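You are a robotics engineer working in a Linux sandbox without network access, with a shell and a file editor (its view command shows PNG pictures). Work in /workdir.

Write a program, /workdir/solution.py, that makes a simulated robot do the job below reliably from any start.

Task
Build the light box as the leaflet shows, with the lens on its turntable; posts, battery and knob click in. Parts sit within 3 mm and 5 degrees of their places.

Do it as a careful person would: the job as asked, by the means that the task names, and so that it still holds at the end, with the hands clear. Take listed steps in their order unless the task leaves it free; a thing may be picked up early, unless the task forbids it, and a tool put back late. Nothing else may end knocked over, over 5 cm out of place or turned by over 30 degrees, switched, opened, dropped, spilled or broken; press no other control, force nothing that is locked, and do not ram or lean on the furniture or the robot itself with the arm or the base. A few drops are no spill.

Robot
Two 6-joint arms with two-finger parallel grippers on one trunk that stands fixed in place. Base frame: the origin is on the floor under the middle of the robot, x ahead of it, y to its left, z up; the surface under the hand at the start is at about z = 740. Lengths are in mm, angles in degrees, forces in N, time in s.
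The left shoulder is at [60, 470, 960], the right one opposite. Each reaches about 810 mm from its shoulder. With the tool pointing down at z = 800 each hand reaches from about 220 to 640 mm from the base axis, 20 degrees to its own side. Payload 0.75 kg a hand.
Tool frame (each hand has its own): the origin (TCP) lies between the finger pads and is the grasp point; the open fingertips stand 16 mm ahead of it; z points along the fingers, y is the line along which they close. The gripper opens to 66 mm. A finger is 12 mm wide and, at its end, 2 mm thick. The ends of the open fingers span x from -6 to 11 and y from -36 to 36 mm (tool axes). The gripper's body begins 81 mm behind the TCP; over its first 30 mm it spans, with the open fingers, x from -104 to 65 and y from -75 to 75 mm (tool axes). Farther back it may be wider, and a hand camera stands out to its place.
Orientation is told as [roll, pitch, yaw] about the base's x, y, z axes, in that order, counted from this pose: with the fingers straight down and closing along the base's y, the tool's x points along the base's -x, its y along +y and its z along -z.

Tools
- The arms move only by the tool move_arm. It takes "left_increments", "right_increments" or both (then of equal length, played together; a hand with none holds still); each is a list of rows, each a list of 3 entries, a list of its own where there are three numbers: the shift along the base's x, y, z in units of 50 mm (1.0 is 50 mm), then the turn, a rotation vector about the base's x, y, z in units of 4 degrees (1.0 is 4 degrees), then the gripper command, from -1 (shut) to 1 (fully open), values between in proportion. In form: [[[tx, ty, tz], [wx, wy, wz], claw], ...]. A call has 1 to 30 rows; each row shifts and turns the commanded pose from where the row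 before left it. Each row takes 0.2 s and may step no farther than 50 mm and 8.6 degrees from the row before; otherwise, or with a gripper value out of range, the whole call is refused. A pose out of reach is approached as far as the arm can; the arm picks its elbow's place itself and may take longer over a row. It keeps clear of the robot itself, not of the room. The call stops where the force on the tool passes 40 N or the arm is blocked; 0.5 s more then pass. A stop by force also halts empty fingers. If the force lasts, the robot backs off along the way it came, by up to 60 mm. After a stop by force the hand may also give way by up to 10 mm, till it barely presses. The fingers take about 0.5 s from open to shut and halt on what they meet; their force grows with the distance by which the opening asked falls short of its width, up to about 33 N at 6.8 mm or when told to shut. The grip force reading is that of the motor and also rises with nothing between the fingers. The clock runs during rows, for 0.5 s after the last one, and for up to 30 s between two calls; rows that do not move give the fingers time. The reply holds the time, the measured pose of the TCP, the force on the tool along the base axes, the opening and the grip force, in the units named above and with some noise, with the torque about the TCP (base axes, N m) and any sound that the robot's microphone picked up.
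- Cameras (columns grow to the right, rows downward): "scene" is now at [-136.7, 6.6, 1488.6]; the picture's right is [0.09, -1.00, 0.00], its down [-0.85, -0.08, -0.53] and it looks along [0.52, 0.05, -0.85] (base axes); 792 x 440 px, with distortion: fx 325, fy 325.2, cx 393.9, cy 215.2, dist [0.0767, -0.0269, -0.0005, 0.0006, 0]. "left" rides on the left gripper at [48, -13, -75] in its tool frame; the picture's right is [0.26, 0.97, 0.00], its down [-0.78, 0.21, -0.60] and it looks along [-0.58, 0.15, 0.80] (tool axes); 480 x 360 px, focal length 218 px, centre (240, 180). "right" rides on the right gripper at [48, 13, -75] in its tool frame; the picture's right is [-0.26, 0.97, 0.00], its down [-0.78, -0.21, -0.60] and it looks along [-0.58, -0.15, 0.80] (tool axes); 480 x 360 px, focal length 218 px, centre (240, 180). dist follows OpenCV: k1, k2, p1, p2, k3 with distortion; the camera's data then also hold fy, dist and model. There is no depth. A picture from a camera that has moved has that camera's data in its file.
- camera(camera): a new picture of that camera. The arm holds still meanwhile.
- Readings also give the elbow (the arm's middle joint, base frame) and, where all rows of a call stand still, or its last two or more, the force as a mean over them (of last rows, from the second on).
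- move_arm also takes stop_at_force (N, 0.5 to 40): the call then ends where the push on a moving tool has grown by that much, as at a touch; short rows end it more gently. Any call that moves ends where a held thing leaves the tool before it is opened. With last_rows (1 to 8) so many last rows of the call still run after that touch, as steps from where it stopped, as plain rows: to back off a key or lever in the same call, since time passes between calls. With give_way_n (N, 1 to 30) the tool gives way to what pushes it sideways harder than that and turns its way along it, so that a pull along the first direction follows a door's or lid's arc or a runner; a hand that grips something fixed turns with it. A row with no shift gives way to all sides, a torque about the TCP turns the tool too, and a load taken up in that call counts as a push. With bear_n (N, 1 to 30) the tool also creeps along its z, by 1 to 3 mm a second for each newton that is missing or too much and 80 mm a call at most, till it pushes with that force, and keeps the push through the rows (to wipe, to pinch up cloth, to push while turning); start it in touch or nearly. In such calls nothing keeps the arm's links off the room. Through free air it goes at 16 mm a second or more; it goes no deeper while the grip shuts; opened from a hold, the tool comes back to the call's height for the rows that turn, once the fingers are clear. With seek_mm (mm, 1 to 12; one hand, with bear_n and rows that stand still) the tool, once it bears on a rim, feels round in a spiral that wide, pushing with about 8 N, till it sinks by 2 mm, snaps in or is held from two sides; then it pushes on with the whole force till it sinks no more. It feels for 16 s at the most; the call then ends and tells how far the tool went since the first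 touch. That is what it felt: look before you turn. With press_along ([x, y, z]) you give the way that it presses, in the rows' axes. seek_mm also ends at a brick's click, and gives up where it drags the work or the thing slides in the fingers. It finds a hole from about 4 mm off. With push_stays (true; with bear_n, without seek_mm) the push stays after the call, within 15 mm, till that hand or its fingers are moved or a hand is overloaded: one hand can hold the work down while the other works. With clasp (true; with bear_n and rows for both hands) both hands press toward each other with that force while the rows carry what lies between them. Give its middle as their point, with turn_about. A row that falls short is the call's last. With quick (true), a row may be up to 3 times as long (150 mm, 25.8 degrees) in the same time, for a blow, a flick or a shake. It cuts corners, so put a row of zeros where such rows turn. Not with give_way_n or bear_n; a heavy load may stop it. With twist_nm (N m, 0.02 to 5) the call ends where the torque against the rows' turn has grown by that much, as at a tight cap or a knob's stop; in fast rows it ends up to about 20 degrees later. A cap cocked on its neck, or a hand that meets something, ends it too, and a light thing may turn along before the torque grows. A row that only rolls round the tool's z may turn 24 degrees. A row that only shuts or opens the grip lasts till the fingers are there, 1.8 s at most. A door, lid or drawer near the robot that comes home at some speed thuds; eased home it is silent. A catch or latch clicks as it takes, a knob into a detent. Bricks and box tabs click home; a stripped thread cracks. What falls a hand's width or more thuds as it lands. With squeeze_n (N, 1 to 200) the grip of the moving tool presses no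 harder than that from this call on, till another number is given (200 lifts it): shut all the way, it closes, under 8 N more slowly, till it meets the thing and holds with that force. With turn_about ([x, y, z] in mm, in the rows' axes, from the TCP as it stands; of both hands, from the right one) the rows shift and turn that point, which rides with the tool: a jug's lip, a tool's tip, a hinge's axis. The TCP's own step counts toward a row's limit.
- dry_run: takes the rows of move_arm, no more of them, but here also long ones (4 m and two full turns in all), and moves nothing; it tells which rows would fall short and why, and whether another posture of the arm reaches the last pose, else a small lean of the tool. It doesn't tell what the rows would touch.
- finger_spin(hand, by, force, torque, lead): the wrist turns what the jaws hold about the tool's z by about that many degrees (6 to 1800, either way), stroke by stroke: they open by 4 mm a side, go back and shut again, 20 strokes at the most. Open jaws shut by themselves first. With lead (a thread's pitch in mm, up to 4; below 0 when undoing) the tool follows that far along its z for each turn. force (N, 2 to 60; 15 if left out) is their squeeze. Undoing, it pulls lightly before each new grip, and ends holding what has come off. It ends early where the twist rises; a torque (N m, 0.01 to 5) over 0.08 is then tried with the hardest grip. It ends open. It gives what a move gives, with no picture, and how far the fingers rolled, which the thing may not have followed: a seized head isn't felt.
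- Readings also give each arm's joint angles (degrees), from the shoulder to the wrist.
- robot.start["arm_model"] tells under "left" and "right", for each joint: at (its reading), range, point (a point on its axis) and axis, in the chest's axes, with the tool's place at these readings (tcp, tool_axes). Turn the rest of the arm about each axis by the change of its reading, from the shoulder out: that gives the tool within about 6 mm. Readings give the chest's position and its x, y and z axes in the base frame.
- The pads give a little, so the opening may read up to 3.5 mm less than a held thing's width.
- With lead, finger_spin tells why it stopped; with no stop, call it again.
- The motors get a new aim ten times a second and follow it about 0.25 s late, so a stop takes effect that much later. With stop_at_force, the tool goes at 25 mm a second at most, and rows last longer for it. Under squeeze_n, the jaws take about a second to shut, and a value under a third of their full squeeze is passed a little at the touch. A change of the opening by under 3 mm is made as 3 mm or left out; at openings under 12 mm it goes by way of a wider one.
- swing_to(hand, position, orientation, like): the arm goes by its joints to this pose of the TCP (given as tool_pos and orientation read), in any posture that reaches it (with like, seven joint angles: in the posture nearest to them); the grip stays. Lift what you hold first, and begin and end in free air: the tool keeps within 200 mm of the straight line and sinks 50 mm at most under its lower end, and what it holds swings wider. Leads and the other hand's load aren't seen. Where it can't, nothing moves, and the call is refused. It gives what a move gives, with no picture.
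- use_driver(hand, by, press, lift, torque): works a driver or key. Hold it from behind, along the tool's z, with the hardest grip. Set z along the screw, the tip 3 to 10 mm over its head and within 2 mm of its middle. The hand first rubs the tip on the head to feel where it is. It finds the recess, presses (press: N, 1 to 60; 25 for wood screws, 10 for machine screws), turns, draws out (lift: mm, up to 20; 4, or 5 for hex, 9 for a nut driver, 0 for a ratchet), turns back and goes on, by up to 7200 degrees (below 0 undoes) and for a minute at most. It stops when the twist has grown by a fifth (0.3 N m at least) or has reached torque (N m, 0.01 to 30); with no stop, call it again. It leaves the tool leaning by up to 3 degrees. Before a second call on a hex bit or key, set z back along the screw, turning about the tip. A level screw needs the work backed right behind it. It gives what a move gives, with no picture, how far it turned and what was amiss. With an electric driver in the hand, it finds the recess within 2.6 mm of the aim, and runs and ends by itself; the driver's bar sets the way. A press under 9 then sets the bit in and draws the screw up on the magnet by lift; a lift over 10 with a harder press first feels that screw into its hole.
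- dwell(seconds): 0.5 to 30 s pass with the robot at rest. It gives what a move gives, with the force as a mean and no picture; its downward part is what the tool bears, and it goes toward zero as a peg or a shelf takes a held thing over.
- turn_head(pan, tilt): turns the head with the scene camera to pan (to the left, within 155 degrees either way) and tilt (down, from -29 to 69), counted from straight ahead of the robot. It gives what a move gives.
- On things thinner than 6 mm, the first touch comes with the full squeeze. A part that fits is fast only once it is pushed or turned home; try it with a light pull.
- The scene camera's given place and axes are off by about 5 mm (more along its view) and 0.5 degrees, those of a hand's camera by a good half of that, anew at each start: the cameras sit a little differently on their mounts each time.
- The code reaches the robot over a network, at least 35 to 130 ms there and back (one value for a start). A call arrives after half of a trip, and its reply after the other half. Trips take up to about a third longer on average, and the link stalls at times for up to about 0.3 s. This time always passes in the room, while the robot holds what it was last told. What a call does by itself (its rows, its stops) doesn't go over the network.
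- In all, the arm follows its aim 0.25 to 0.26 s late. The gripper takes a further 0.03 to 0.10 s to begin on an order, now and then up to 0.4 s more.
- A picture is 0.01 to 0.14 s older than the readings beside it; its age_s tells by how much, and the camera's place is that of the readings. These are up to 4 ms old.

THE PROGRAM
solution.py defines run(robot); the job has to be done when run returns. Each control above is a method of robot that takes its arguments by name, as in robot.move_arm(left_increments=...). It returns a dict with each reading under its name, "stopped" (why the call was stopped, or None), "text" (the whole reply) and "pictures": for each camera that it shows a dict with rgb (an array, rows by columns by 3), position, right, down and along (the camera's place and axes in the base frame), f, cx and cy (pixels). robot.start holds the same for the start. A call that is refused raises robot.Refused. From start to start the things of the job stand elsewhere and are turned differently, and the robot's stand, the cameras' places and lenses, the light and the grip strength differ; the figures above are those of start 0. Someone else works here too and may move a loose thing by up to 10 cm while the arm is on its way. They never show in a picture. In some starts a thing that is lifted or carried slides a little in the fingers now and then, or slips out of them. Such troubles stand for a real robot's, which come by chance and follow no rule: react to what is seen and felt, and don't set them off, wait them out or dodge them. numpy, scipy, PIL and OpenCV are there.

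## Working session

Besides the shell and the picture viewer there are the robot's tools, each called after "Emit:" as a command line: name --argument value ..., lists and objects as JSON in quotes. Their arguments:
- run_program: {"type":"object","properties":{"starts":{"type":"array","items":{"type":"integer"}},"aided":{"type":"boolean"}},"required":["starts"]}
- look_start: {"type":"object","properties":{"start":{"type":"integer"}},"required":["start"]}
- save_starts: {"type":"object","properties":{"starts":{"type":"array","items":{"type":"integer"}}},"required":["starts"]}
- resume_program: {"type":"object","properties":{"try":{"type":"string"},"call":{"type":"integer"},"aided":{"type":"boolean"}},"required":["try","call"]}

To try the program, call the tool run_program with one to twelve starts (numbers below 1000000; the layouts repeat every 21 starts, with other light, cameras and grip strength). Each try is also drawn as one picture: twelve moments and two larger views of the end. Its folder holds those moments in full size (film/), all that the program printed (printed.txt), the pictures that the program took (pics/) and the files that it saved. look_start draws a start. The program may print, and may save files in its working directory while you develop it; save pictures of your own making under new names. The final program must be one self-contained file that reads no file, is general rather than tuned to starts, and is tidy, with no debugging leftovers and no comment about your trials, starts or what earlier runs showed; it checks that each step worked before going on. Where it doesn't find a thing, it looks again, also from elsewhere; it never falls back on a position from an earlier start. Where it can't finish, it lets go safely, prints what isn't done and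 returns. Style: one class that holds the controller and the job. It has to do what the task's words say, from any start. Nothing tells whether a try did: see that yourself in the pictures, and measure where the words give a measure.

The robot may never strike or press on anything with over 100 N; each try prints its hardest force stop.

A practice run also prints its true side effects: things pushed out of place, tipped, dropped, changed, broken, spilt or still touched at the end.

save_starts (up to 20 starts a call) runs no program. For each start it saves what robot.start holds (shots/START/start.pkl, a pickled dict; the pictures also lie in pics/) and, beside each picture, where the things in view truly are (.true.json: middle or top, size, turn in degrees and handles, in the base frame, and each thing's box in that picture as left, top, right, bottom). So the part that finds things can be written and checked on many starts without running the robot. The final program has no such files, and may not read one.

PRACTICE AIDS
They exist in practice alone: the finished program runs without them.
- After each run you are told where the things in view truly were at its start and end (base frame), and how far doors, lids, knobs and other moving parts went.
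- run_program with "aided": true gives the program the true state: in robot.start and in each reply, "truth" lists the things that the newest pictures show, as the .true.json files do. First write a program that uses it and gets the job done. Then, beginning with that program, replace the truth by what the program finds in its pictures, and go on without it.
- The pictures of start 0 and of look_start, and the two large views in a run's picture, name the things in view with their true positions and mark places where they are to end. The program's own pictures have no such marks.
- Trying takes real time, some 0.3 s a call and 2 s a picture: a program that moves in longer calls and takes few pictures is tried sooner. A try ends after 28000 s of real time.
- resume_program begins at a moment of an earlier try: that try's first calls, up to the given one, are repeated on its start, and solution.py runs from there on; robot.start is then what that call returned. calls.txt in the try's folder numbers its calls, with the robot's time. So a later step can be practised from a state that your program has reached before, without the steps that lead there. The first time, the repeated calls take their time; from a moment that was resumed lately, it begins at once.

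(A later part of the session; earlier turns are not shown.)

```bash
cd /workdir; cat src/1_*.py src/2_*.py
```

```text
"""Builds the light box in the leaflet's order.

Every thing is a model with edges and solids. A Kalman filter fits the edges to the pictures and so
finds the parts, their seat in the fingers and the arms' own errors. Grips, viewpoints and paths are
searched against the solids. Lengths are in mm, angles in degrees, forces in N.
"""
from types import SimpleNamespace as Record

import cv2
import numpy as np
from scipy.ndimage import grey_erosion
from scipy.optimize import linprog, lsq_linear
from scipy.sparse.csgraph import dijkstra
from scipy.spatial.transform import Rotation

# ---------------------------------------------------------------- frames

X, Y, Z = np.eye(3)
RAD = np.pi / 180


def frame(position=(0, 0, 0), axes=np.eye(3)):
    position, axes = np.asarray(position, float), np.asarray(axes, float)
    T = np.zeros(np.broadcast_shapes(position.shape[:-1], axes.shape[:-2]) + (4, 4))
    T[..., :3, :3], T[..., :3, 3], T[..., 3, 3] = axes, position, 1
    return T


def shift(x=0, y=0, z=0):
    return frame(np.stack(np.broadcast_arrays(x, y, z), -1))


def spin(axis, angle):
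    K = np.cross(np.eye(3), axis)
    angle = np.asarray(angle, float)[..., None, None] * RAD
    return frame(axes=np.eye(3) + np.sin(angle) * K + (1 - np.cos(angle)) * (K @ K))


def twist(step):
    """The frame that a shift and a rotation vector (six numbers) lead to."""
    step = np.asarray(step, float)
    return frame(step[..., :3], Rotation.from_rotvec(step[..., 3:] * RAD).as_matrix())


def untwist(T):
    return np.concatenate([T[..., :3, 3], Rotation.from_matrix(T[..., :3, :3]).as_rotvec() / RAD], -1)


def inv(T):
    back = np.swapaxes(T[..., :3, :3], -1, -2)
    return frame(-(back @ T[..., :3, 3:])[..., 0], back)


def put(T, points):
    return np.asarray(points, float) @ np.swapaxes(T[..., :3, :3], -1, -2) + T[..., None, :3, 3]


def adjoint(T):
    """Carries a small step of the frame T into the frame in which T is given."""
    R = T[:3, :3]
    return np.block([[R, np.cross(np.eye(3), T[:3, 3]) @ R * RAD], [np.zeros((3, 3)), R]])


def norm(v):
    return np.linalg.norm(v, axis=-1)


def unit(v):
    v = np.asarray(v, float)
    return v / np.maximum(norm(v), 1e-9)[..., None]


def dot(a, b):
    return np.sum(a * b, -1)


def grid(*ranges):
    return np.stack(np.meshgrid(*ranges, indexing="ij"), -1).reshape(-1, len(ranges)).astype(float)


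def each(A, B):
    """All products of a frame of A and a frame of B."""
    return (A.reshape(-1, 1, 4, 4) @ B.reshape(1, -1, 4, 4)).reshape(-1, 4, 4)


def pointing(azimuth, tilt, roll=0):
    """Tool axes with the fingers tilted from straight down toward an azimuth."""
    return spin(Z, azimuth) @ spin(Y, 180 - np.asarray(tilt, float)) @ spin(Z, roll)


# ---------------------------------------------------------------- the robot

UPPER_ARM, FOREARM, HAND = np.hypot(60, 300), 300.0, 200.0
ELBOW_KINK = np.arctan2(60, 300) / RAD
LOWEST_JOINTS = np.array([-60, -90, 25, -168, 13, -168])
HIGHEST_JOINTS = np.array([150, 66, 160, 168, 116, 168])
JOINT_AXES = (Z, Y, Y, Z, Y, Z)
LEVERS = np.array([9, 9, 7, 3.5, 4, 2.5])  # mm that a degree of each joint moves the hand
STIFFNESS = np.array([8, 4.5, 6.5, 2, 2.2, 1])  # N m per degree
WIDEST = 66.0
PAD = np.array([3.5, 0, 9])  # middle between the pads, in the tool frame
TIP = np.array([4, 0, 16.5])
STAND_OFF = 45.0
HOVER = 17.0
PARKED = np.array([12.0, -21, 113, 0, 88, 12])


def links(side, q):
    """The frames of the six joints; the last one is the tool's."""
    waist = shift(60, -470 * side, 960) @ spin(Z, side * q[..., 0])
    shoulder = waist @ spin(Y, q[..., 1])
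    elbow = shoulder @ shift(60, 0, 300) @ spin(Y, q[..., 2])
    roll = elbow @ shift(z=FOREARM) @ spin(Z, side * q[..., 3])
    wrist = roll @ spin(Y, q[..., 4])
    return waist, shoulder, elbow, roll, wrist, wrist @ spin(Z, side * q[..., 5]) @ shift(z=HAND)


def joints_for(side, T):
    """Joint angles for tool frames; out of reach they are those of the stretched arm."""
    wrist = T[..., :3, 3] - HAND * T[..., :3, 2] - [60, -470 * side, 960]
    reach = np.clip(norm(wrist), 20, UPPER_ARM + FOREARM - 1e-3)
    azimuth = np.arctan2(wrist[..., 1], wrist[..., 0]) / RAD
    pitch = np.arctan2(norm(wrist[..., :2]), wrist[..., 2]) / RAD
    lift = np.arccos((UPPER_ARM**2 + reach**2 - FOREARM**2) / (2 * UPPER_ARM * reach)) / RAD
    bend = np.arccos((reach**2 - UPPER_ARM**2 - FOREARM**2) / (2 * UPPER_ARM * FOREARM)) / RAD
    M = spin(Y, lift - pitch - bend) @ spin(Z, -azimuth) @ T
    return np.stack([side * azimuth, pitch - lift - ELBOW_KINK, bend + ELBOW_KINK,
                     side * np.arctan2(M[..., 1, 2], M[..., 0, 2]) / RAD,
                     np.arccos(np.clip(M[..., 2, 2], -1, 1)) / RAD,
                     side * np.arctan2(M[..., 2, 1], -M[..., 2, 0]) / RAD], -1)


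def joint_steps(side, q, into):
    """The step of the frame `into` that a degree of each joint makes, as columns."""
    back = inv(into)
    return np.stack([adjoint(back @ link)[:, 3:] @ axis * (side if axis is Z else 1)
                     for link, axis in zip(links(side, q), JOINT_AXES)], 1)


def outreach(q):
    """How far the wrist stands out from the shoulder, which has to bear it."""
    return (UPPER_ARM * np.sin((q[..., 1] + ELBOW_KINK) * RAD) + FOREARM * np.sin((q[..., 1] + q[..., 2]) * RAD))[..., None]


def slack(q):
    """Half the band in which friction holds each joint."""
    return [0.14, 0, 0.47, 0.2, 0.26, 0.1] + outreach(q) * [0, 0.00195, 0, 0, 0, 0]


def sag(q):
    """How far the middle of that band lies from the joint's order."""
    return outreach(q) * [0, 0.0022, 0.0014, 0, 0, 0]


def strides(side, q):
    """The steps between postures, as shares of the most that one row may take."""
    tools = links(side, q)[-1]
    steps = untwist(inv(tools[:-1]) @ tools[1:])
    return np.maximum(norm(steps[:, :3]) / 50, norm(steps[:, 3:]) / 8.6)


def paced(side, path):
    """One posture for each row along a path of postures, slow near its corners."""
    rows = []
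    for a, b in zip(path, path[1:]):
        q = np.linspace(a, b, 41)
        steps = strides(side, q)
        gone = np.cumsum(steps)
        speed = np.minimum(0.2 + 0.8 * np.minimum(gone, gone[-1] - gone), 0.72)
        times = np.maximum(steps / speed, np.abs(b - a).max() / 360)
        times = np.r_[0, np.cumsum(times + 1e-6)]
        shares = np.interp(np.linspace(0, times[-1], 1 + int(np.ceil(times[-1])))[1:], times, np.linspace(0, 1, 41))
        rows.append(a + shares[:, None] * (b - a))
    return np.vstack(rows)


def camera_mount(side):
    axes = [[-0.2561 * side, -0.7759, -0.5767], [0.9666, -0.2055 * side, -0.1528 * side], [0, -0.5965, 0.8026]]
    return frame([48.3, 12.8 * side, -74.5], Rotation.from_matrix(axes).as_matrix())


def hand_balls(side):
    """Balls that fill the shut hand: x, y, z, radius, and the way that each goes as it opens."""
    balls = []
    for z in (15, 10.5, 4, -4, -14, -27, -43, -60):
        back = (16.5 - z) / 66
        radius = 1 + 12 * back
        balls += [(x, way * (6 * back + radius), z, radius, way)
                  for x in (-1 - 24 * back + radius, 9 + 13 * back - radius) for way in (-1, 1)]
    balls += [(x, way * (3 + 5 * back), 16.5 - 66 * back, 3, way) for way in (-1, 1)
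              for back in (0.45, 0.6, 0.75, 0.9, 1.05) for x in (2 - 24 * back, 6 + 13 * back)]
    balls += [(17, 20 * way, -66, 17, way) for way in (-1, 1)]
    balls += [(x, y, -94, 16, 0) for x in (-20, 7) for y in range(-63, 64, 21)]
    balls += [(52, 13 * side, -84, 14, 0), (32, 6 * side, -95, 11, 0), (-55, 0, -115, 25, 0), (-85, 0, -108, 27, 0),
              (-98, 0, -126, 28, 0), (0, 0, -128, 27, 0), (0, 0, -165, 36, 0), (0, 0, -200, 40, 0)]
    return np.array(balls, float)


# Corners of a finger, y counted outward from its pad: the tip, the two long edges, the root.
FINGER = np.array([(8.7, 0.36, 17.1), (-1, 0, 15.9), (-25.9, 6.8, -52.1), (20, 28.4, -42.7)])
FINGER_ROOT = np.array([(33, 8, -54), (33, 40, -54), (-35, 9, -78), (-20, 50, -78), (20, 5, -66)])


def finger_edges(gap):
    rows = []
    for way in (-1, 1):
        corners = (FINGER + [0, gap / 2, 0]) * [1, way, 1]
        inside = corners.mean(0) + [0, 10 * way, -10]
        for a, b, count, first, last in ((0, 1, 4, 0.2, 0.8), (1, 2, 14, 0.05, 0.9), (0, 3, 10, 0.04, 0.6)):
            along = unit(corners[b] - corners[a])
            for point in np.linspace(corners[a], corners[b], 101)[np.linspace(100 * first, 100 * last, count, dtype=int)]:
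                rows.append(np.r_[point, along, along, unit(point - inside), DARKER])
    return np.array(rows)


# ---------------------------------------------------------------- shapes
# An edge row is a point, its tangent, the normals of the two faces that meet there, and a mark:
# the first face is brighter or darker than what lies beyond, either may be, or the edge shows only in outline,
# as on a curved surface, or only as a dark outline. A solid is a middle, half sizes, and whether it is round.

BRIGHTER, DARKER, PLAIN, CURVED, SHADED = 1, -1, 0, 2, -2


def line(a, b, face, beyond, mark=PLAIN, step=5.0):
    a, b = np.array(a, float), np.array(b, float)
    count = max(3, round(norm(b - a) / step))
    points = a + (b - a) * (np.arange(count)[:, None] + 1) / (count + 1)
    return np.hstack([points, np.tile(np.r_[unit(b - a), face, beyond, mark], (count, 1))])


def rim(x0, x1, y0, y1, z, face=Z, mark=PLAIN, hole=False, step=5.0):
    corners = [(x0, y0, z), (x1, y0, z), (x1, y1, z), (x0, y1, z), (x0, y0, z)]
    return np.vstack([line(a, b, face, -out if hole else out, mark, step)
                      for a, b, out in zip(corners, corners[1:], (-Y, X, Y, -X))])


def box_edges(x, y, z0, z1, step=5.0):
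    uprights = [line((a * x, b * y, z0), (a * x, b * y, z1), a * X, b * Y, step=step) for a in (-1, 1) for b in (-1, 1)]
    return np.vstack([rim(-x, x, -y, y, z1, step=step), rim(-x, x, -y, y, z0, -Z, step=step)] + uprights)


def circle(radius, z, face=Z, mark=PLAIN, hole=False, x=0, y=0):
    count = int(np.clip(2.5 * radius, 10, 48))
    turns = spin(Z, np.arange(count) * 360 / count)
    out, along = turns[:, :3, 0], turns[:, :3, 1]
    return np.hstack([out * radius + [x, y, z], along, np.tile(face, (count, 1)), -out if hole else out,
                      np.full((count, 1), mark)])


def barrel(radius, z0, z1, x=0, y=0):
    rows = []
    for turn in spin(Z, np.arange(0, 360, 15)):
        out, along = turn[:3, 0], turn[:3, 1] * np.tan(7.5 * RAD)
        foot = out * radius + [x, y, 0]
        rows.append(line(foot + z0 * Z, foot + z1 * Z, unit(out + along), unit(out - along), CURVED, 3))
    return np.vstack(rows)


def moved(T, edges):
    turned = [edges[:, k:k + 3] @ T[:3, :3].T for k in (3, 6, 9)]
    return np.hstack([put(T, edges[:, :3])] + turned + [edges[:, 12:]])


def block(x0, x1, y0, y1, z0, z1):
    return (x0 + x1) / 2, (y0 + y1) / 2, (z0 + z1) / 2, (x1 - x0) / 2, (y1 - y0) / 2, (z1 - z0) / 2, 0


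def drum(radius, z0, z1, x=0, y=0):
    return x, y, (z0 + z1) / 2, radius, radius, (z1 - z0) / 2, 1


def filling(solids):
    """Balls (x, y, z, radius) that roughly fill solids."""
    balls = []
    for solid in solids:
        half, least = solid[3:6], solid[3:6].min()
        ranges = [np.linspace(least - h, h - least, 1 + int(np.ceil((h - least) / 10))) for h in half]
        centres = grid(*ranges)
        if solid[6]:
            centres[:, :2] *= np.minimum(1, (half[0] - least) / np.maximum(norm(centres[:, :2]), 1e-6))[:, None]
        balls.append(np.c_[centres + solid[:3], np.full(len(centres), 1.15 * least)])
    return np.vstack(balls)


def arrange(placed):
    """Packs (frame, solids) pairs for the distance and ray tests."""
    back = inv(np.concatenate([T @ frame(solids[:, :3]) for T, solids in placed])).astype(np.float32)
    sizes = np.vstack([solids for _, solids in placed]).astype(np.float32)
    return Record(axes=back[:, :3, :3].transpose(1, 2, 0), origin=back[:, :3, 3].T, half=sizes[:, 3:6].T,
                  round=sizes[:, 6] > 0)


def distance(points, room):
    """From each point to the nearest solid; negative inside."""
    flat = points.reshape(-1, 3).astype(np.float32)
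    nearest = np.empty(len(flat))
    for at in range(0, len(flat), 2000):
        x, y, z = (np.abs(flat[at:at + 2000] @ axes + origin) for axes, origin in zip(room.axes, room.origin))
        x[:, room.round] = np.hypot(x[:, room.round], y[:, room.round])
        y[:, room.round] = 0
        x, y, z = x - room.half[0], y - room.half[1], z - room.half[2]
        inside = np.minimum(np.maximum(np.maximum(x, y), z).min(1), 0)
        outside = np.maximum(x, 0)**2 + np.maximum(y, 0)**2 + np.maximum(z, 0)**2
        nearest[at:at + 2000] = np.sqrt(outside.min(1)) + inside
    return nearest.reshape(points.shape[:-1])


def hidden(eyes, points, room, balls):
    """Whether solids or balls stand between eyes and points."""
    eyes, points = np.broadcast_arrays(eyes, points)
    shape = points.shape[:-1]
    start, ray = points.reshape(-1, 3), (eyes - points).reshape(-1, 3)
    length, ray = norm(ray)[:, None], unit(ray)
    o = [start @ axes + origin for axes, origin in zip(room.axes, room.origin)]
    d = [ray @ axes + 1e-9 for axes in room.axes]
    half = room.half - 0.4
    enter = [(-np.sign(d[k]) * half[k] - o[k]) / d[k] for k in range(3)]
    leave = [(np.sign(d[k]) * half[k] - o[k]) / d[k] for k in range(3)]
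    a, b = d[0]**2 + d[1]**2, o[0] * d[0] + o[1] * d[1]
    chord = np.sqrt(np.maximum(b * b - a * (o[0]**2 + o[1]**2 - half[0]**2), 0))
    first = np.maximum(np.where(room.round, (-b - chord) / a, np.maximum(enter[0], enter[1])), enter[2])
    last = np.minimum(np.where(room.round, (-b + chord) / a, np.minimum(leave[0], leave[1])), leave[2])
    behind = ((first < last) & (first > 0) & (first < length)).any(1)
    along = ray @ balls[:, :3].T - dot(ray, start)[:, None]
    apart = dot(balls[:, :3], balls[:, :3]) - 2 * start @ balls[:, :3].T + dot(start, start)[:, None] - along**2
    behind |= ((along > 0) & (along < length) & (apart < balls[:, 3]**2)).any(1)
    return behind.reshape(shape)


# ---------------------------------------------------------------- the kit
# The deck's frame lies on its top at the centre pin, x toward the leaflet. The deck is loose on the work
# board, whose frame is where the deck's is at first. A part's frame lies at its foot, z up as it is built in.

DECK_HEIGHT, TABLE_TOP, BOARD_TOP = 768.0, -28.0, -20.0
WORK_AREA = grid(np.arange(-210, 270, 3), np.arange(-500, 460, 3))
SEARCH_PLACES = [(160, 220), (160, 80), (160, -120), (20, 150), (-120, -280), (-165, -100), (60, -300), (-150, 80), (20, 300)]
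HANDY_DECK = 448.0  # here both arms reach all round the deck with bent elbows
LONGEST_DRAW = 70.0  # any farther, and the near posts would stand beyond the board's edge
LEFT_MOVED = 44.0  # how far from its first place the deck may stay
STICK_HEIGHT, STICK_LIFT = 21.0, 34.0  # of a pushing post's foot over the board, and between strokes
SPAN, POST_HEIGHT, RAIL_HEIGHT, TURNTABLE_TOP = 95.0, 140.0, 12.0, 26.0
SHAFT, POCKET = (-11.0, -134.0, 0.0), (37.0, -134.0, -11.0)
CORNERS = [(SPAN, -SPAN), (SPAN, SPAN), (-SPAN, -SPAN), (-SPAN, SPAN)]
BOARD_SOLIDS = np.array([block(-160, 200, -400, 400, -60, BOARD_TOP), block(-121, -89, 144, 366, -40, -2),
                         block(-3, 13, 181, 339, -40, 5), block(107, 123, 181, 339, -40, 5)])
DECK_SOLIDS = np.array([block(-110, 110, -110, 110, -40, 0), block(-29, 74, -155, -100, -40, 0),
                        drum(3.5, -5, 13), drum(3, -5, 10, *SHAFT[:2])])
DECK_EDGES = np.vstack(
    [rim(-110, 110, -110, 110, 0, mark=BRIGHTER, step=6)]
    + [rim(x - 6.3, x + 6.3, y - 6.3, y + 6.3, 0, mark=BRIGHTER, hole=True) for x, y in CORNERS]
    + [line((-29, -155, 0), (74, -155, 0), Z, -Y), line((-29, -155, 0), (-29, -112, 0), Z, -X),
       line((74, -155, 0), (74, -112, 0), Z, X)])
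LEAFLET = shift(222, 0, TABLE_TOP) @ spin(Y, 27), np.array([block(0, 60, -200, 300, 0, 330)])
SURROUNDINGS = np.array([block(-500, 1500, -1200, 1200, 500, 740), block(-500, 195, -700, 700, 500, 810)]
                        + [drum(r, 700, top, 60, y) for r, top in ((130, 830), (60, 980)) for y in (-470, 470)])


def pinches(points, closing, width, cost):
    """Grips at points of a part, closing along one of its axes and coming from all round that axis."""
    along = X if closing is Z else -Z
    turns = frame(axes=np.c_[np.cross(closing, along), closing, along]) @ spin(Z, [0, 180])
    frames = each(frame(points), each(turns, spin(Y, np.arange(0, 360, 7.5)))) @ frame(-PAD)
    return frames, np.full(len(frames), float(width)), cost(put(frames, [PAD])[:, 0], frames[:, :3, 2])


def kind(name, solids, edges, grips, turns, tint=(0, 0, 0), **traits):
    """A sort of part. It fits in `turns` ways round its z, goes into its place over the last `entry` mm, if its `feet`
    are within `play`, bears a `shove` where it sticks, and lies about in one of its `rests`."""
    solids = np.array(solids, float)
    frames, widths, costs = (np.concatenate(column) for column in zip(*grips))
    balls = hand_balls(1)
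    balls[:, 3] += np.where(balls[:, 4] == 0, 5, -0.5)
    points = put(frames, balls[:, :3] + (widths[:, None] / 2 * balls[:, 4])[..., None] * Y)
    keep = (distance(points, arrange([(frame(), solids)])) > balls[:, 3]).all(1)
    if turns > 1:
        keep &= frames[:, :3, 1].sum(1) > 0
    defaults = dict(colour=None, clicks=False, set_down=False, rise=25.0, rests=[frame()], feet=np.zeros((1, 3)),
                    play=2.0, shove=12, under=None, nearest=120, sights=circle(solids[0, 3] + 2, 2)[:, :3])
    return Record(name=name, solids=solids, edges=np.vstack(edges), balls=filling(solids), tint=unit(tint),
                  grips=frames[keep], widths=widths[keep], costs=costs[keep], middle=solids[0, :3],
                  turns=spin(Z, np.arange(turns) * 360 / turns), **{**defaults, **traits})


def slant(direction):
    return np.arccos(np.clip(-direction[:, 2], -1, 1)) / RAD


def post_edges():
    side = [line((10, 10, 0), (10, 10, POST_HEIGHT), X, Y), line((6, 6, -14), (6, 6, 0), X, Y, SHADED, 3)]
    for way in (-1, 1):
        side += [line((10, 2.6 * way, 0), (10, 2.6 * way, POST_HEIGHT), X, -way * Y, BRIGHTER, 10),
                 line((10, 2.6 * way, 0), (10, 10 * way, 0), -Z, X),
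                 line((10, 2.6 * way, POST_HEIGHT), (10, 10 * way, POST_HEIGHT), Z, X)]
    return [moved(turn, np.vstack(side)) for turn in spin(Z, [0, 90, 180, 270])]


def beam(name, half_length, half_width, height, pins, **traits):
    holes = [circle(4.25, height, mark=BRIGHTER, hole=True, x=x) for x in (-SPAN, SPAN)]
    return kind(name, [block(-half_length, half_length, -half_width, half_width, 0, height)]
                + [drum(3, height - 1, height + 11, x) for x in pins],
                [box_edges(half_length, half_width, 0, height)] + holes,
                [pinches(grid(np.arange(-84, 85, 12), [0], [10]), Y, 2 * half_width,
                         lambda at, way: (at[:, 0] / 35)**2 + (slant(way) / 60)**2)], 2, entry=11.0,
                feet=grid([-SPAN, SPAN], [0], [0]), play=2.4, nearest=170, sights=grid([-95, -60, 0, 60, 95], [-13, 13], [-12, 6]), **traits)


def panel(name, **traits):
    points = np.vstack([grid(np.arange(-72, 73, 12), [0], [125]), grid([-77, 77], [0], [35, 65, 95])])
    return kind(name, [block(-89, 89, -1.5, 1.5, 0, 137)], [box_edges(89, 1.5, 0, 137, 6)],
                [pinches(points, Y, 3, lambda at, way: (at[:, 0] / 40)**2 + (slant(way) / 70)**2)], 2,
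                entry=POST_HEIGHT, rise=150.0, nearest=170, sights=grid([-85, -45, 0, 45, 85], [-3, 3], [0, 30]),
                feet=grid([-87, 87], [0], [0]), play=1.3, shove=0, under=POST, **traits)


TURNTABLE = kind("turntable", [drum(29, 13.5, 24), drum(17.5, 0, 14)],
                 [circle(29, 24), circle(29, 13.5, -Z), barrel(29, 13.5, 24), circle(17.5, 0.3, -Z), barrel(17.5, 0, 13)],
                 [pinches([(0, 0, 19)], Y, 58, lambda at, way: (slant(way) / 40)**2)], 24, (-1, -1, -1),
                 colour="dark", entry=11.0, set_down=True)
LENS = kind("lens", [drum(23.7, 0, 45.3)],
            [circle(23.4, 45.3, mark=CURVED), circle(23.4, 44.3, mark=DARKER), circle(24.1, 38.3, mark=BRIGHTER),
             barrel(23.5, 38.5, 43.5), barrel(24.25, 22, 34), barrel(23.6, 8, 19)],
            [pinches([(0, 0, 28), (0, 0, 36)], Y, 49, lambda at, way: (slant(way) / 40)**2)], 24, (-1, -1, -1),
            colour="red ring", under=TURNTABLE, entry=0.0, set_down=True)
KNOB = kind("knob", [drum(11, 0, 18)], [circle(11, 18), circle(11, 0, -Z), barrel(11, 0, 18)],
            [pinches([(0, 0, 12)], Y, 22, lambda at, way: (slant(way) / 40)**2)], 24, (1, -0.3, -0.7),
            colour="orange", entry=10.0, clicks=True, set_down=True)
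BATTERY = kind("battery", [block(-28, 28, -13, 13, 0, 64)], [box_edges(27.1, 12.4, 0.9, 63.1, 4)],
               [pinches(grid([0], [0, -4], [18, 32, 46]), X, 56, lambda at, way: (at[:, 2] / 16 - 2)**2 - at[:, 1] / 4),
                pinches(grid([0], [0], [32, 50]), Y, 26, lambda at, way: (slant(way) / 60)**2),
                pinches(grid([-12, 0, 12], [-5], [32]), Z, 64, lambda at, way: 7 + np.abs(at[:, 0]) / 12)], 1, (-1, 0.6, -0.4),
               colour="green", entry=11.0, clicks=True, set_down=True, rise=35.0, rests=[spin(X, -90)])
POST = kind("post", [block(-10, 10, -10, 10, 0, POST_HEIGHT), block(-6, 6, -6, 6, -16, 1),
                     drum(3.1, POST_HEIGHT - 1, POST_HEIGHT + 11)], post_edges(),
            [pinches(grid([0], [0], [45, 65, 85, 105, 120, 132]), Y, 20,
                     lambda at, way: ((at[:, 2] - 100) / 50)**2 + ((slant(way) - 50) / 35)**2)], 4,
            entry=16.0, clicks=True, rise=40.0, feet=grid([0], [0], [-16]), sights=grid([-11, 11], [-11, 11], [-20, 0, 30]))
# Held like this, a post hangs from the fingers as a stick with which to push things.
STICK_GRIPS = ((put(POST.grips, [PAD])[:, 0, 2] > 130) & (np.abs(slant(POST.grips[:, :3, 2]) - 52.5) < 3)
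               & (POST.grips[:, 2, 0] < 0))
BACKDROP = panel("backdrop", tint=(-1, -0.2, 0.6))
DIFFUSER = panel("diffuser")
RAIL = beam("rail", 106, 9, RAIL_HEIGHT, (-50, 50), tint=(-1, -1, -1), colour="dark", under=POST)
BAR = beam("light bar", 107, 11, 13, (), tint=(0.6, 0.2, -1), colour="gold", under=RAIL)

# The leaflet's steps: a sort of part and its place on the deck.
STEPS = ([(TURNTABLE, shift(z=TURNTABLE_TOP - 24)), (LENS, shift(z=TURNTABLE_TOP)), (KNOB, frame(SHAFT)), (BATTERY, frame(POCKET))]
         + [(POST, shift(x, y)) for x, y in CORNERS]
         + [(BACKDROP, shift(SPAN) @ spin(Z, 90)), (DIFFUSER, shift(y=-SPAN)), (DIFFUSER, shift(y=SPAN))]
         + [(RAIL, shift(0, y, POST_HEIGHT)) for y in (SPAN, -SPAN)]
         + [(BAR, shift(x, 0, POST_HEIGHT + RAIL_HEIGHT) @ spin(Z, 90)) for x in (50, -50)])
# Where the racks on the work board hold their parts.
RACKED = ([(POST, shift(-105, y, -2)) for y in (165, 225, 285, 345)] + [(BACKDROP, shift(60, 200, -17))]
          + [(DIFFUSER, shift(60, y, -17)) for y in (260, 320)])


def top_of(solids, points):
    """Height of some blocks, or else of the table, under points."""
    over = (np.abs(points[..., None, :2] - solids[:, :2]) <= solids[:, 3:5]).all(-1)
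    return np.where(over, solids[:, 2] + solids[:, 5], TABLE_TOP).max(-1)


def skin(solids, step=3.0):
    """Points spread through solids, out to their surfaces."""
    points = []
    for solid in solids:
        inner = grid(*[np.linspace(-h, h, 2 + int(2 * h / step)) for h in solid[3:6]])
        if solid[6]:
            inner[:, :2] *= np.minimum(1, solid[3] / np.maximum(norm(inner[:, :2]), 1e-6))[:, None]
        points.append(inner + solid[:3])
    return np.vstack(points)


def contour(size, is_round, height):
    """Points round a block or a drum of some half sizes."""
    if is_round:
        return circle(size[0], height)[::2, :3]
    square = grid(*[np.linspace(-1, 1, 7)] * 2, [1])
    return square[np.abs(square[:, :2]).max(1) == 1] * [size[0], size[1], height]


def pushed(half, rounding, rods, friction=0.5, gyration=32.0):
    """The poses that a block with rounded corners goes through as upright rods push it, each along its own
    row of points. Points are complex numbers in the block's first frame."""
    place, turn, poses = np.zeros(len(rods), complex), np.zeros(len(rods)), []
    for rod, way in zip(rods.T[1:], np.diff(rods).T):
        rod, way = np.exp(-1j * turn) * [rod - place, way]
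        touch = np.clip(rod.real, -half[0], half[0]) + 1j * np.clip(rod.imag, -half[1], half[1])
        inward = np.exp(1j * np.angle(touch - rod))
        way, lever = way / inward, 1j * touch / inward
        force = way - lever * (lever.conj() * way).real / (gyration**2 + np.abs(lever)**2)
        force = 1 + 1j * np.clip(force.imag / np.maximum(force.real, 1e-3), -friction, friction)
        turning = (lever.conj() * force).real / gyration**2
        amount = np.maximum(rounding - np.abs(touch - rod), 0) / (1 + turning * lever.real)
        place, turn = place + amount * force * inward * np.exp(1j * turn), turn + amount * turning
        poses.append(shift(place.real, place.imag) @ spin(Z, turn / RAD))
    return np.stack(poses, 1)


def settled(sort, T, ground):
    """The pose in which a part comes to rest from T, and whether it lies near a step in the ground."""
    points = put(T, skin(sort.solids))
    points = points[points[:, 2] < points[:, 2].min() + 1]
    middle = put(T, [sort.middle])[0]
    lever = points[:, :2] - middle[:2]
    rise, along_x, along_y = linprog([1, 0, 0], -np.c_[np.ones(len(points)), lever], points[:, 2] - ground(points),
                                     bounds=[(None, None), (-0.4, 0.4), (-0.4, 0.4)]).x
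    about = frame(np.r_[middle[:2], points[:, 2].min()])
    uneven = np.ptp(ground(points[:, None] + grid([-4, 4], [-4, 4], [0]))) > 0
    return about @ twist([0, 0, rise, along_y / RAD, -along_x / RAD, 0]) @ inv(about) @ T, uneven
```

```bash
cd /workdir; cat src/3_*.py src/4_*.py
```

```text
# ---------------------------------------------------------------- pictures

HUES = {"orange": (0.72, 0.45), "gold": (0.33, 0.9), "green": (-0.5, 0.3), "red": (0.8, 0.1)}


def project(view, points):
    """Pixels of points in the camera's frame."""
    depth = np.maximum(points[..., 2], 1.0)
    x, y = points[..., 0] / depth, points[..., 1] / depth
    if view.dist is not None:
        k1, k2, p1, p2, k3 = view.dist
        r = np.minimum(x * x + y * y, 2.5)
        gain = 1 + r * (k1 + r * (k2 + r * k3))
        x, y = x * gain + 2 * p1 * x * y + p2 * (r + 2 * x * x), y * gain + p1 * (r + 2 * y * y) + 2 * p2 * x * y
    return np.stack([x, y], -1) * view.focal + view.centre


def sample(image, pixels):
    """The image at pixels of any shape; zero outside it."""
    flat = pixels.reshape(-1, 2).astype(np.float32)
    padded = np.vstack([flat, np.zeros((-len(flat) % 1024 + 1024, 2), np.float32)]).reshape(-1, 1024, 2)
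    values = cv2.remap(image, padded, None, cv2.INTER_LINEAR)
    return values.reshape((-1,) + image.shape[2:])[:len(flat)].reshape(pixels.shape[:-1] + image.shape[2:])


def blank_out(mask, pixels):
    hull = cv2.convexHull(np.clip(pixels, -4000, 4000).round().astype(np.int32))
    cv2.fillConvexPoly(mask, hull, 0)


def facing(eye, edges):
    """Which edge rows show toward an eye, and which of them are outline."""
    toward = unit(eye - edges[:, :3])
    a, b = dot(toward, edges[:, 6:9]), dot(toward, edges[:, 9:12])
    outline = (a > 0) != (b > 0)
    return np.where(np.abs(edges[:, 12]) == CURVED, outline, np.maximum(a, b) > 0.05), outline


def marks(view, T, edges, tint):
    """Pixels of edge rows, the direction across them, and the step in colour expected that way."""
    outline = facing(inv(T)[:3, 3], edges)[1]
    signed = np.abs(edges[:, 12]) == 1
    inward = np.where(signed[:, None], -edges[:, 9:12], -edges[:, 6:9] - edges[:, 9:12])
    pixels, ahead, inner = (project(view, put(T, edges[:, :3] + 0.2 * d)) for d in (0, edges[:, 3:6], inward))
    across = unit(ahead - pixels)[:, ::-1] * [-1, 1]
    across *= np.where(dot(across, inner - pixels) < 0, -1, 1)[:, None]
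    by_mark = signed | (edges[:, 12] == SHADED)
    return pixels, across, np.where(by_mark[:, None], np.sign(edges[:, 12:]) * unit([1, 1, 1]), outline[:, None] * tint)


def contrast(difference, expected):
    return np.where(expected.any(-1), dot(difference, expected), norm(difference)) / np.sqrt(3)


def pixel_steps(view, T, points, across):
    """How far each pixel goes across its edge for a step of the body."""
    pixels = project(view, put(T, points))
    slope = np.stack([dot(project(view, put(T, points + 0.1 * d)) - pixels, across) / 0.1 for d in (X, Y, Z)], 1)
    return np.hstack([slope, np.cross(points, slope) * RAD])


def nearest_steps(view, pixels, across, expected, reach):
    """Offset and strength of the likeliest step in colour within reach of each pixel."""
    offsets = np.arange(-reach - 1, reach + 1.01, 0.5)
    along = across[:, ::-1] * [1, -1]
    where = pixels[:, None] + offsets[:, None] * across[:, None]
    profile = sum(sample(view.image, where + k * along[:, None]) for k in (-1, 0, 1)) / 3
    strength = contrast(profile[:, 2:] - profile[:, :-2], expected[:, None])
    before, here, after = strength[:, :-2], strength[:, 1:-1], strength[:, 2:]
    peaks = (here >= before) & (here > after) & (here > 2)
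    merit = np.where(peaks, np.sqrt(np.abs(here)) * np.exp(-0.5 * (offsets[2:-2] / (0.8 * reach))**2), 0)
    best = np.arange(len(pixels)), merit.argmax(1)
    a, b, c = before[best], here[best], after[best]
    found = merit[best] > 0
    return np.where(found, offsets[best[1] + 2] + 0.25 * (a - c) / np.minimum(a - 2 * b + c, -1e-6), 0), b * found


def search_edges(view, T, edges, tint, cov, random):
    """The step of the body, among those that cov allows, that lays its edges best on the picture."""
    edges = edges[::1 + len(edges) // 90]
    pixels, across, expected = marks(view, T, edges, tint)
    root = np.linalg.cholesky(cov)
    spread = np.sqrt(np.mean(norm(pixel_steps(view, T, edges[:, :3], across) @ root)**2))
    best, scale = np.zeros((1, 6)), 1.3
    while spread * scale > 1.2:
        blur = np.clip(spread * scale / 5, 1, 4)
        image = cv2.GaussianBlur(view.image, (0, 0), blur)
        count = 2500 if spread * scale > 4 else 700
        tries = np.vstack([best, best[random.integers(len(best), size=count)] + scale * random.normal(size=(count, 6))])
        pixels = project(view, put(T @ twist(tries @ root.T), edges[:, :3]))
        step = contrast(sample(image, pixels + blur * across) - sample(image, pixels - blur * across), expected)
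        merit = (step / (np.abs(step) + 15) * sample(view.free, pixels)).mean(1) - 0.003 * dot(tries, tries)
        best, scale = tries[np.argsort(-merit)[:12]], scale / 2.5
    return best[0] @ root.T


def fit_edges(view, T, edges, tint, cov, step):
    """Refines a step of the body. Gives it with its covariance and the share of edge rows that were met."""
    prior = np.linalg.inv(cov)
    for reach in (4, 3, 2, 2):
        now = T @ twist(step)
        pixels, across, expected = marks(view, now, edges, tint)
        offset, strength = nearest_steps(view, pixels, across, expected, reach)
        strength *= sample(view.free, pixels) > 0.99
        J, change = pixel_steps(view, now, edges[:, :3], across), np.zeros(6)
        for width in np.array([0.6, 0.4, 0.25, 0.25]) * reach:
            weight = np.minimum(strength / 10, 1) / (1 + ((offset - J @ change) / width)**2)**2 / 0.7**2
            information = prior + J.T @ (J * weight[:, None])
            change = np.linalg.solve(information, J.T @ (weight * offset) - prior @ step)
        step = untwist(twist(step) @ twist(change))
    return step, np.linalg.inv(information), np.mean((strength > 3) & (np.abs(offset - J @ change) < 0.8))


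def likeness(view, colour):
    """From 0 to 1, how much each pixel has the colour of a part."""
    brightness = view.image.mean(2)
    bright = view.image[(brightness > np.median(brightness)) & (view.image.max(2) < 250)]
    logs = np.log((view.image + 12) / (np.median(bright, 0) + 12))
    chroma = logs[..., :2] - logs[..., 1:]

    def hue(name):
        aim = np.array(HUES[name])
        return np.clip(3 * chroma @ aim / dot(aim, aim) - 0.6, 0, 1) * np.clip((unit(chroma) @ unit(aim) - 0.85) / 0.1, 0, 1)

    dark = np.clip(-logs.max(2) / 0.7, 0, 1)
    if colour == "red ring":
        red = hue("red")
        return (np.maximum(dark, red) * cv2.dilate(red, np.ones((view.span, view.span)))).astype(np.float32)
    return (dark if colour == "dark" else hue(colour)).astype(np.float32)


# ---------------------------------------------------------------- the job

DRIFT = [0.7, 0.7, 0.7, 0.15, 0.15, 0.15]  # what an arm's error changes by from posture to posture
SLIDE = np.array([1.5, 0.4, 1.5, 0.4, 1.5, 0.4])  # how a part may shift between the pads
KNOCK = np.array([6, 6, 0.01, 0.01, 0.01, 2])  # how a thing may shift on its support
FIXED = [0.01] * 6


def strain(q, leeway=0):
    """Cost of postures; infinite beyond the joints' limits."""
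    over = np.stack([(42 - q[..., 2]) / 10, (30 - q[..., 4]) / 8, (q[..., 4] - 105) / 8,
                     (np.abs(q[..., 3]) - 120) / 25, (np.abs(q[..., 5]) - 135) / 20], -1)
    allowed = ((q > LOWEST_JOINTS - leeway) & (q < HIGHEST_JOINTS + leeway)).all(-1)
    return np.where(allowed, (np.maximum(over, 0)**2).sum(-1), np.inf)


def cheapest(costs, surcharge, chunk=48, patience=30):
    """Index and total of the least cost, working out the dear surcharge only where it can matter."""
    order = np.argsort(costs)[:np.isfinite(costs).sum()]
    best, least = None, np.inf
    for at in range(0, min(len(order), chunk * patience), chunk):
        some = order[at:at + chunk]
        if costs[some[0]] + 0.3 >= least:
            break
        totals = costs[some] + surcharge(some)
        if totals.min() < least:
            best, least = some[totals.argmin()], totals.min()
    return best, least


def best_of(plans):
    return min((plan for plan in plans if plan), key=lambda plan: plan.cost, default=None)


def apart(a, a_radii, b, b_radii):
    """The least gap between two sets of balls."""
    squares = dot(a, a)[..., :, None] + dot(b, b)[..., None, :] - 2 * a @ np.swapaxes(b, -1, -2)
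    return (np.sqrt(np.maximum(squares, 0)) - a_radii[:, None] - b_radii).min((-1, -2))


def opening(width):
    return np.minimum(width + 16, WIDEST)


class LightBoxBuilder:
    """Sees, plans and moves. A step that goes wrong raises RuntimeError and is tried again."""

    def __init__(self, robot):
        self.robot = robot
        self.random = np.random.default_rng(0)
        self.nodes, self.cov = [], np.zeros((0, 0))
        self.arms = [self.new_arm("left", -1), self.new_arm("right", 1)]
        self.neck = self.new_node("neck", None, frame(), FIXED)
        self.head = self.new_node("scene", self.neck, frame(), [5, 5, 8, 0.6, 0.6, 0.6])
        self.deck = self.new_node("deck", None, frame(), FIXED, edges=DECK_EDGES, solids=DECK_SOLIDS)
        self.board = self.new_node("board", None, frame(), FIXED, solids=BOARD_SOLIDS)
        self.parts = []
        self.clicked = False
        for sort, T in RACKED:
            self.new_part(sort, T, [1, 0.7, 0.7, 0.7, 0.7, 2 if sort is POST else 0.5]).sure = True
        self.take_readings(robot.start)
        for arm in self.arms:
            self.rest(arm)

    # ------------------------------------------------------------ what is where

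    def new_node(self, name, parent, T, spread, **more):
        """A frame that hangs on another one and takes six numbers of the filter's state."""
        at = len(self.cov)
        node = Record(name=name, parent=parent, T=T, at=slice(at, at + 6), arm=None, solids=None, tint=np.zeros(3), fast=False)
        vars(node).update(more)
        self.cov = np.pad(self.cov, (0, 6))
        self.nodes.append(node)
        self.doubt(node, spread)
        return node

    def new_arm(self, name, side):
        arm = Record(name=name, side=side, offset=np.zeros(6), claw=1.0, load=None, width=0.0, hand=hand_balls(side))
        arm.hand[:, 3] += np.where(arm.hand[:, 4] == 0, 4, 1.2 - arm.hand[:, 2] / 40)
        arm.joints = self.new_node("joints", None, frame(), [1, 1, 1, 2.5, 2.5, 4], arm=arm)
        arm.flange = self.new_node("flange", arm.joints, frame(), [1.5, 1.5, 1.5, 0.3, 0.3, 0.3])
        arm.tool = self.new_node("fingers", arm.flange, frame(), DRIFT, edges=finger_edges(WIDEST), fast=True)
        arm.camera = self.new_node(name, arm.tool, camera_mount(side), [2.5, 2.5, 2.5, 0.3, 0.3, 0.3])
        return arm

    def new_part(self, sort, T, spread):
        part = self.new_node(sort.name, self.board, T, spread, kind=sort, edges=sort.edges, solids=sort.solids,
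                             tint=sort.tint, place=None, sure=False)
        self.parts.append(part)
        return part

    def other(self, arm):
        return self.arms[arm is self.arms[0]]

    def held(self, body):
        return any(body.parent is arm.tool for arm in self.arms)

    def ground(self, points):
        """Height of table, board, rack or deck under points in the board's frame."""
        T = inv(self.deck.T) @ self.board.T
        return np.maximum(top_of(BOARD_SOLIDS, points), top_of(DECK_SOLIDS[:2], points[..., :2] @ T[:2, :2].T + T[:2, 3]))

    def posture(self, arm):
        return arm.read + arm.offset

    def world(self, node):
        if node.arm:
            return links(node.arm.side, self.posture(node.arm))[-1]
        return node.T if node.parent is None else self.world(node.parent) @ node.T

    def doubt(self, node, spread, about=frame(), anew=False):
        """Widens, or sets anew, the uncertainty of a node, by spreads along the axes of `about`."""
        if anew:
            self.cov[node.at], self.cov[:, node.at] = 0, 0
        carry = adjoint(about)
        self.cov[node.at, node.at] += carry @ np.diag(np.square(spread)) @ carry.T

    def hang(self, part, parent, spread, about):
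        """Makes a part ride with another frame; `about` is given in the base frame."""
        T = self.world(part)
        part.parent, part.T = parent, inv(self.world(parent)) @ T
        self.doubt(part, spread, inv(T) @ about, anew=True)

    def influence(self, node, into):
        """How the filter's state moves a node, as a step of the frame `into`."""
        A = np.zeros((6, len(self.cov)))
        while node is not None:
            if node.arm:
                A[:, node.at] = joint_steps(node.arm.side, self.posture(node.arm), into)
            else:
                A[:, node.at] = adjoint(inv(into) @ self.world(node))
            node = node.parent
        return A

    def uncertainty(self, part):
        """How far a part's feet may lie from where they are thought to be over the deck; height counts half."""
        spreads = []
        for foot in frame(put(self.world(part), part.kind.feet)):
            A = (self.influence(part, foot) - self.influence(self.deck, foot))[:3] * [[1], [1], [0.5]]
            spreads.append(np.linalg.eigvalsh(A @ self.cov @ A.T)[-1])
        return np.sqrt(max(spreads))

    def correct(self, change):
        for node in self.nodes:
            if node.arm:
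                node.arm.offset = node.arm.offset + change[node.at]
            else:
                node.T = node.T @ twist(change[node.at])

    def take_readings(self, reply):
        for arm in self.arms:
            axes = Rotation.from_euler("xyz", reply[arm.name + "_orientation"], degrees=True).as_matrix()
            arm.read = joints_for(arm.side, frame(reply[arm.name + "_tool_pos"], axes) @ pointing(0, 0))
            arm.gap = reply[arm.name + "_finger_gap"]

    # ------------------------------------------------------------ seeing

    def take_picture(self, arm=None):
        """A view through a hand's camera, or through the head's."""
        camera = arm.camera if arm else self.head
        picture = self.robot.camera(camera=camera.name)["pictures"][camera.name]
        axes = np.array([picture["right"], picture["down"], picture["along"]]).T
        T = frame(picture["position"], Rotation.from_matrix(axes).as_matrix())
        view = Record(camera=camera, arm=arm, image=cv2.GaussianBlur(picture["rgb"].astype(np.float32), (0, 0), 0.6),
                      focal=np.array([picture["f"], picture.get("fy", picture["f"])]), dist=picture.get("dist"),
                      centre=np.array([picture["cx"], picture["cy"]]) - 0.5)
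        view.free = np.pad(np.ones(np.subtract(view.image.shape[:2], 12), np.float32), 6)
        if arm:
            arm.read = joints_for(arm.side, T @ inv(camera_mount(arm.side)))
        else:
            self.neck.T = T
        return view

    def look(self, arm=None, *bodies):
        """Takes a picture and fits the deck and some bodies to it. Gives the view with each body's share of edges met."""
        view = self.take_picture(arm)
        if arm:
            self.mask_fingers(view)
        self.doubt(self.deck, [0.15, 0.15, 0.001, 0.001, 0.001, 0.03])
        view.met = [self.fit(view, body) for body in (self.deck,) + bodies][1:]
        return view

    def mask_fingers(self, view):
        fingers = np.ones_like(view.free)
        for way in (-1, 1):
            corners = (np.vstack([FINGER, FINGER_ROOT]) + [0, view.arm.gap / 2, 0]) * [1, way, 1]
            blank_out(fingers, project(view, put(inv(view.camera.T), corners)))
        view.free *= cv2.erode(fingers, np.ones((7, 7)))

    def blockers(self, but=None):
        """Balls of the arms that may stand in a line of sight."""
        sets = [self.balls(arm, self.posture(arm), arm.gap) for arm in self.arms if arm is not but]
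        return np.vstack([np.c_[centres, radii] for centres, radii in sets])

    def edges_in_view(self, view, body, T):
        edges = body.edges[facing(inv(T)[:3, 3], body.edges)[0]]
        points = put(T, edges[:, :3])
        edges = edges[(points[:, 2] > 15) & (sample(view.free, project(view, points)) > 0.99)]
        if body.solids is not None:
            eye = self.world(view.camera)
            room = self.room(body, more=[(eye @ T, body.solids)])
            edges = edges[~hidden(eye[:3, 3], put(eye @ T, edges[:, :3]), room, self.blockers(view.arm))]
        return edges

    def match(self, view, body, T, cov):
        """The step, within cov, that lays a body at T on its edges in a view, and how many of them it meets."""
        edges = self.edges_in_view(view, body, T)
        if len(edges) >= 12:
            step = search_edges(view, T, edges, body.tint, cov, self.random)
            edges = self.edges_in_view(view, body, T @ twist(step))
        if len(edges) >= 12:
            step, after, met = fit_edges(view, T, edges, body.tint, cov, step)
            if step @ np.linalg.solve(cov, step) < 45:
                return Record(step=step, cov=after, met=met, count=met * len(edges))
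        return Record(met=0.0, count=0)

    def mishap(self, body):
        """The covariance of a shift that a body may have suffered unnoticed."""
        if self.held(body):
            carry = adjoint(inv(body.T) @ frame(PAD)) * SLIDE * 5
            carry[:, 4] *= max(1, 70 / body.solids[0, 3:6].max())
        else:
            carry = adjoint(frame(axes=body.T[:3, :3].T)) * KNOCK
        return carry @ carry.T

    def fit(self, view, body, least=0.45):
        """Corrects the state by a body's edges in a view, if enough of them are met. Gives their share, or 0."""
        def seen():
            return inv(self.world(view.camera)) @ self.world(body)

        T, there = seen(), self.world(body)
        A = self.influence(body, there) - self.influence(view.camera, there)
        cov = A @ self.cov @ A.T + 1e-6 * np.eye(6)
        match, bold, mishap = self.match(view, body, T, cov), None, self.mishap(body)
        if match.met < 0.88 and not body.fast:
            bold = self.match(view, body, T, cov + mishap)
            if bold.met > max(match.met + 0.1, 0.6) and bold.count > max(match.count + 4, 25):
                self.cov[body.at, body.at] += mishap
                match, cov = bold, cov + mishap
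        if match.met < least:
            return 0.0
        gain = np.linalg.solve(cov, A @ self.cov).T
        for _ in range(3):
            self.correct(gain @ untwist(inv(seen()) @ T @ twist(match.step)))
        self.cov -= gain @ (cov - match.cov) @ gain.T
        self.cov = (self.cov + self.cov.T) / 2
        if match is bold and self.held(body):
            self.cov[body.at, body.at] += mishap / 9
        return match.met

    def turn_battery(self, view, part):
        """Tells the battery's ends apart by the seam near its foot, and its faces by the white label."""
        def marks_seen(T):
            to_camera = inv(self.world(view.camera)) @ self.world(part.parent) @ T
            way = np.sign(inv(to_camera)[1, 3])
            points = grid(np.arange(4, 60, 0.5), [13 * way], np.arange(-20, 21, 2))[:, ::-1]
            face = np.log(sample(view.image.sum(2), project(view, put(to_camera, points))) + 30).reshape(-1, 21)
            rows = np.median(face, 1)
            seam = max(min(rows[k - 4], rows[k + 4]) - rows[k] for k in range(17, 28))
            return seam + 0.1 * ((np.percentile(face, 97) - np.median(face) > 0.3) == (way < 0))

        middle = frame(part.kind.middle)
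        turns = middle @ each(spin(Y, [0, 90, 180, 270]), spin(Z, [0, 180])) @ inv(middle)
        turn = max(turns, key=lambda turn: marks_seen(part.T @ turn))
        part.T, carry = part.T @ turn, adjoint(inv(turn))
        self.cov[part.at] = carry @ self.cov[part.at]
        self.cov[:, part.at] = self.cov[:, part.at] @ carry.T

    def unexplained(self, view):
        """The pixels on which neither the robot nor a known raised thing lies."""
        mask, back = view.free.copy(), inv(self.world(view.camera))
        placed = [(self.world(part), part.solids) for part in self.parts]
        placed += [(base.T, base.solids[1:] * [1, 1, 0, 1, 1, 0, 1] + [0, 0, -8, 0, 0, 12, 0]) for base in (self.deck, self.board)]
        for T, solids in placed:
            for solid in solids:
                points = put(back @ T, skin([solid + [0, 0, 0, 2, 2, 1, 0]], max(solid[3:6]) / 2))
                if points[:, 2].min() > 10:
                    blank_out(mask, project(view, points))
        balls = self.blockers(view.arm)
        points = put(back, balls[:, :3])
        for pixel, depth, radius in zip(project(view, points), points[:, 2], balls[:, 3]):
            if depth > radius and norm(pixel) < 3000:
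                cv2.circle(mask, pixel.round().astype(int), int(view.focal[0] * (radius + 8) / depth) + 1, 0, -1)
        return mask

    def detect(self, view, sort, spots):
        """The resting pose, at one of some spots of the board's frame, that best covers a patch of a part's colour."""
        to_camera = inv(self.world(view.camera)) @ self.board.T
        spots = np.c_[spots, self.ground(spots)]
        view.span = int(np.clip(90 * view.focal[0] / np.median(norm(put(to_camera, spots))), 5, 200))
        mask = self.unexplained(view)
        layers = np.dstack([likeness(view, sort.colour) * mask, mask])
        best, most = None, 0.0
        for rest in sort.rests:
            body = put(rest, skin(sort.solids[:1] - [0, 0, 0, 1.5, 1.5, 1.5, 0], 5))
            middle = body.mean(0)
            floor = put(rest, skin(sort.solids))[:, 2].min()
            rest, body = shift(-middle[0], -middle[1], -floor) @ rest, body - [middle[0], middle[1], floor]
            inside = body[self.random.permutation(len(body))[:48]]
            half, round_ = np.abs(body[:, :2]).max(0) + 9, sort.solids[0, 6] > 0 and abs(rest[2, 2]) > 0.9
            around = circle(half[0], 0) if round_ else rim(-half[0], half[0], -half[1], half[1], 0, step=half.sum() / 10)
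            around = around[:, :3] + [0, 0, body[:, 2].mean()]
            lit = sample(layers, project(view, put(to_camera, spots + [0, 0, body[:, 2].mean()])))[:, 0]
            near = spots[np.argsort(-lit)[:min(2500, (lit > 0.15).sum())]]
            for yaw in [0] if round_ else np.arange(0, 180, 300 / half.max()):
                poses = frame(near) @ spin(Z, yaw)
                within, without = (sample(layers, project(view, put(to_camera @ poses, points))).mean(1)
                                   for points in (inside, around))
                merit = within[:, 0] / np.maximum(within[:, 1], 0.7) - without[:, 0] / np.maximum(without[:, 1], 0.3)
                if len(near) and merit.max() > most:
                    best, most = poses[merit.argmax()] @ rest, merit.max()
        return best, most
```

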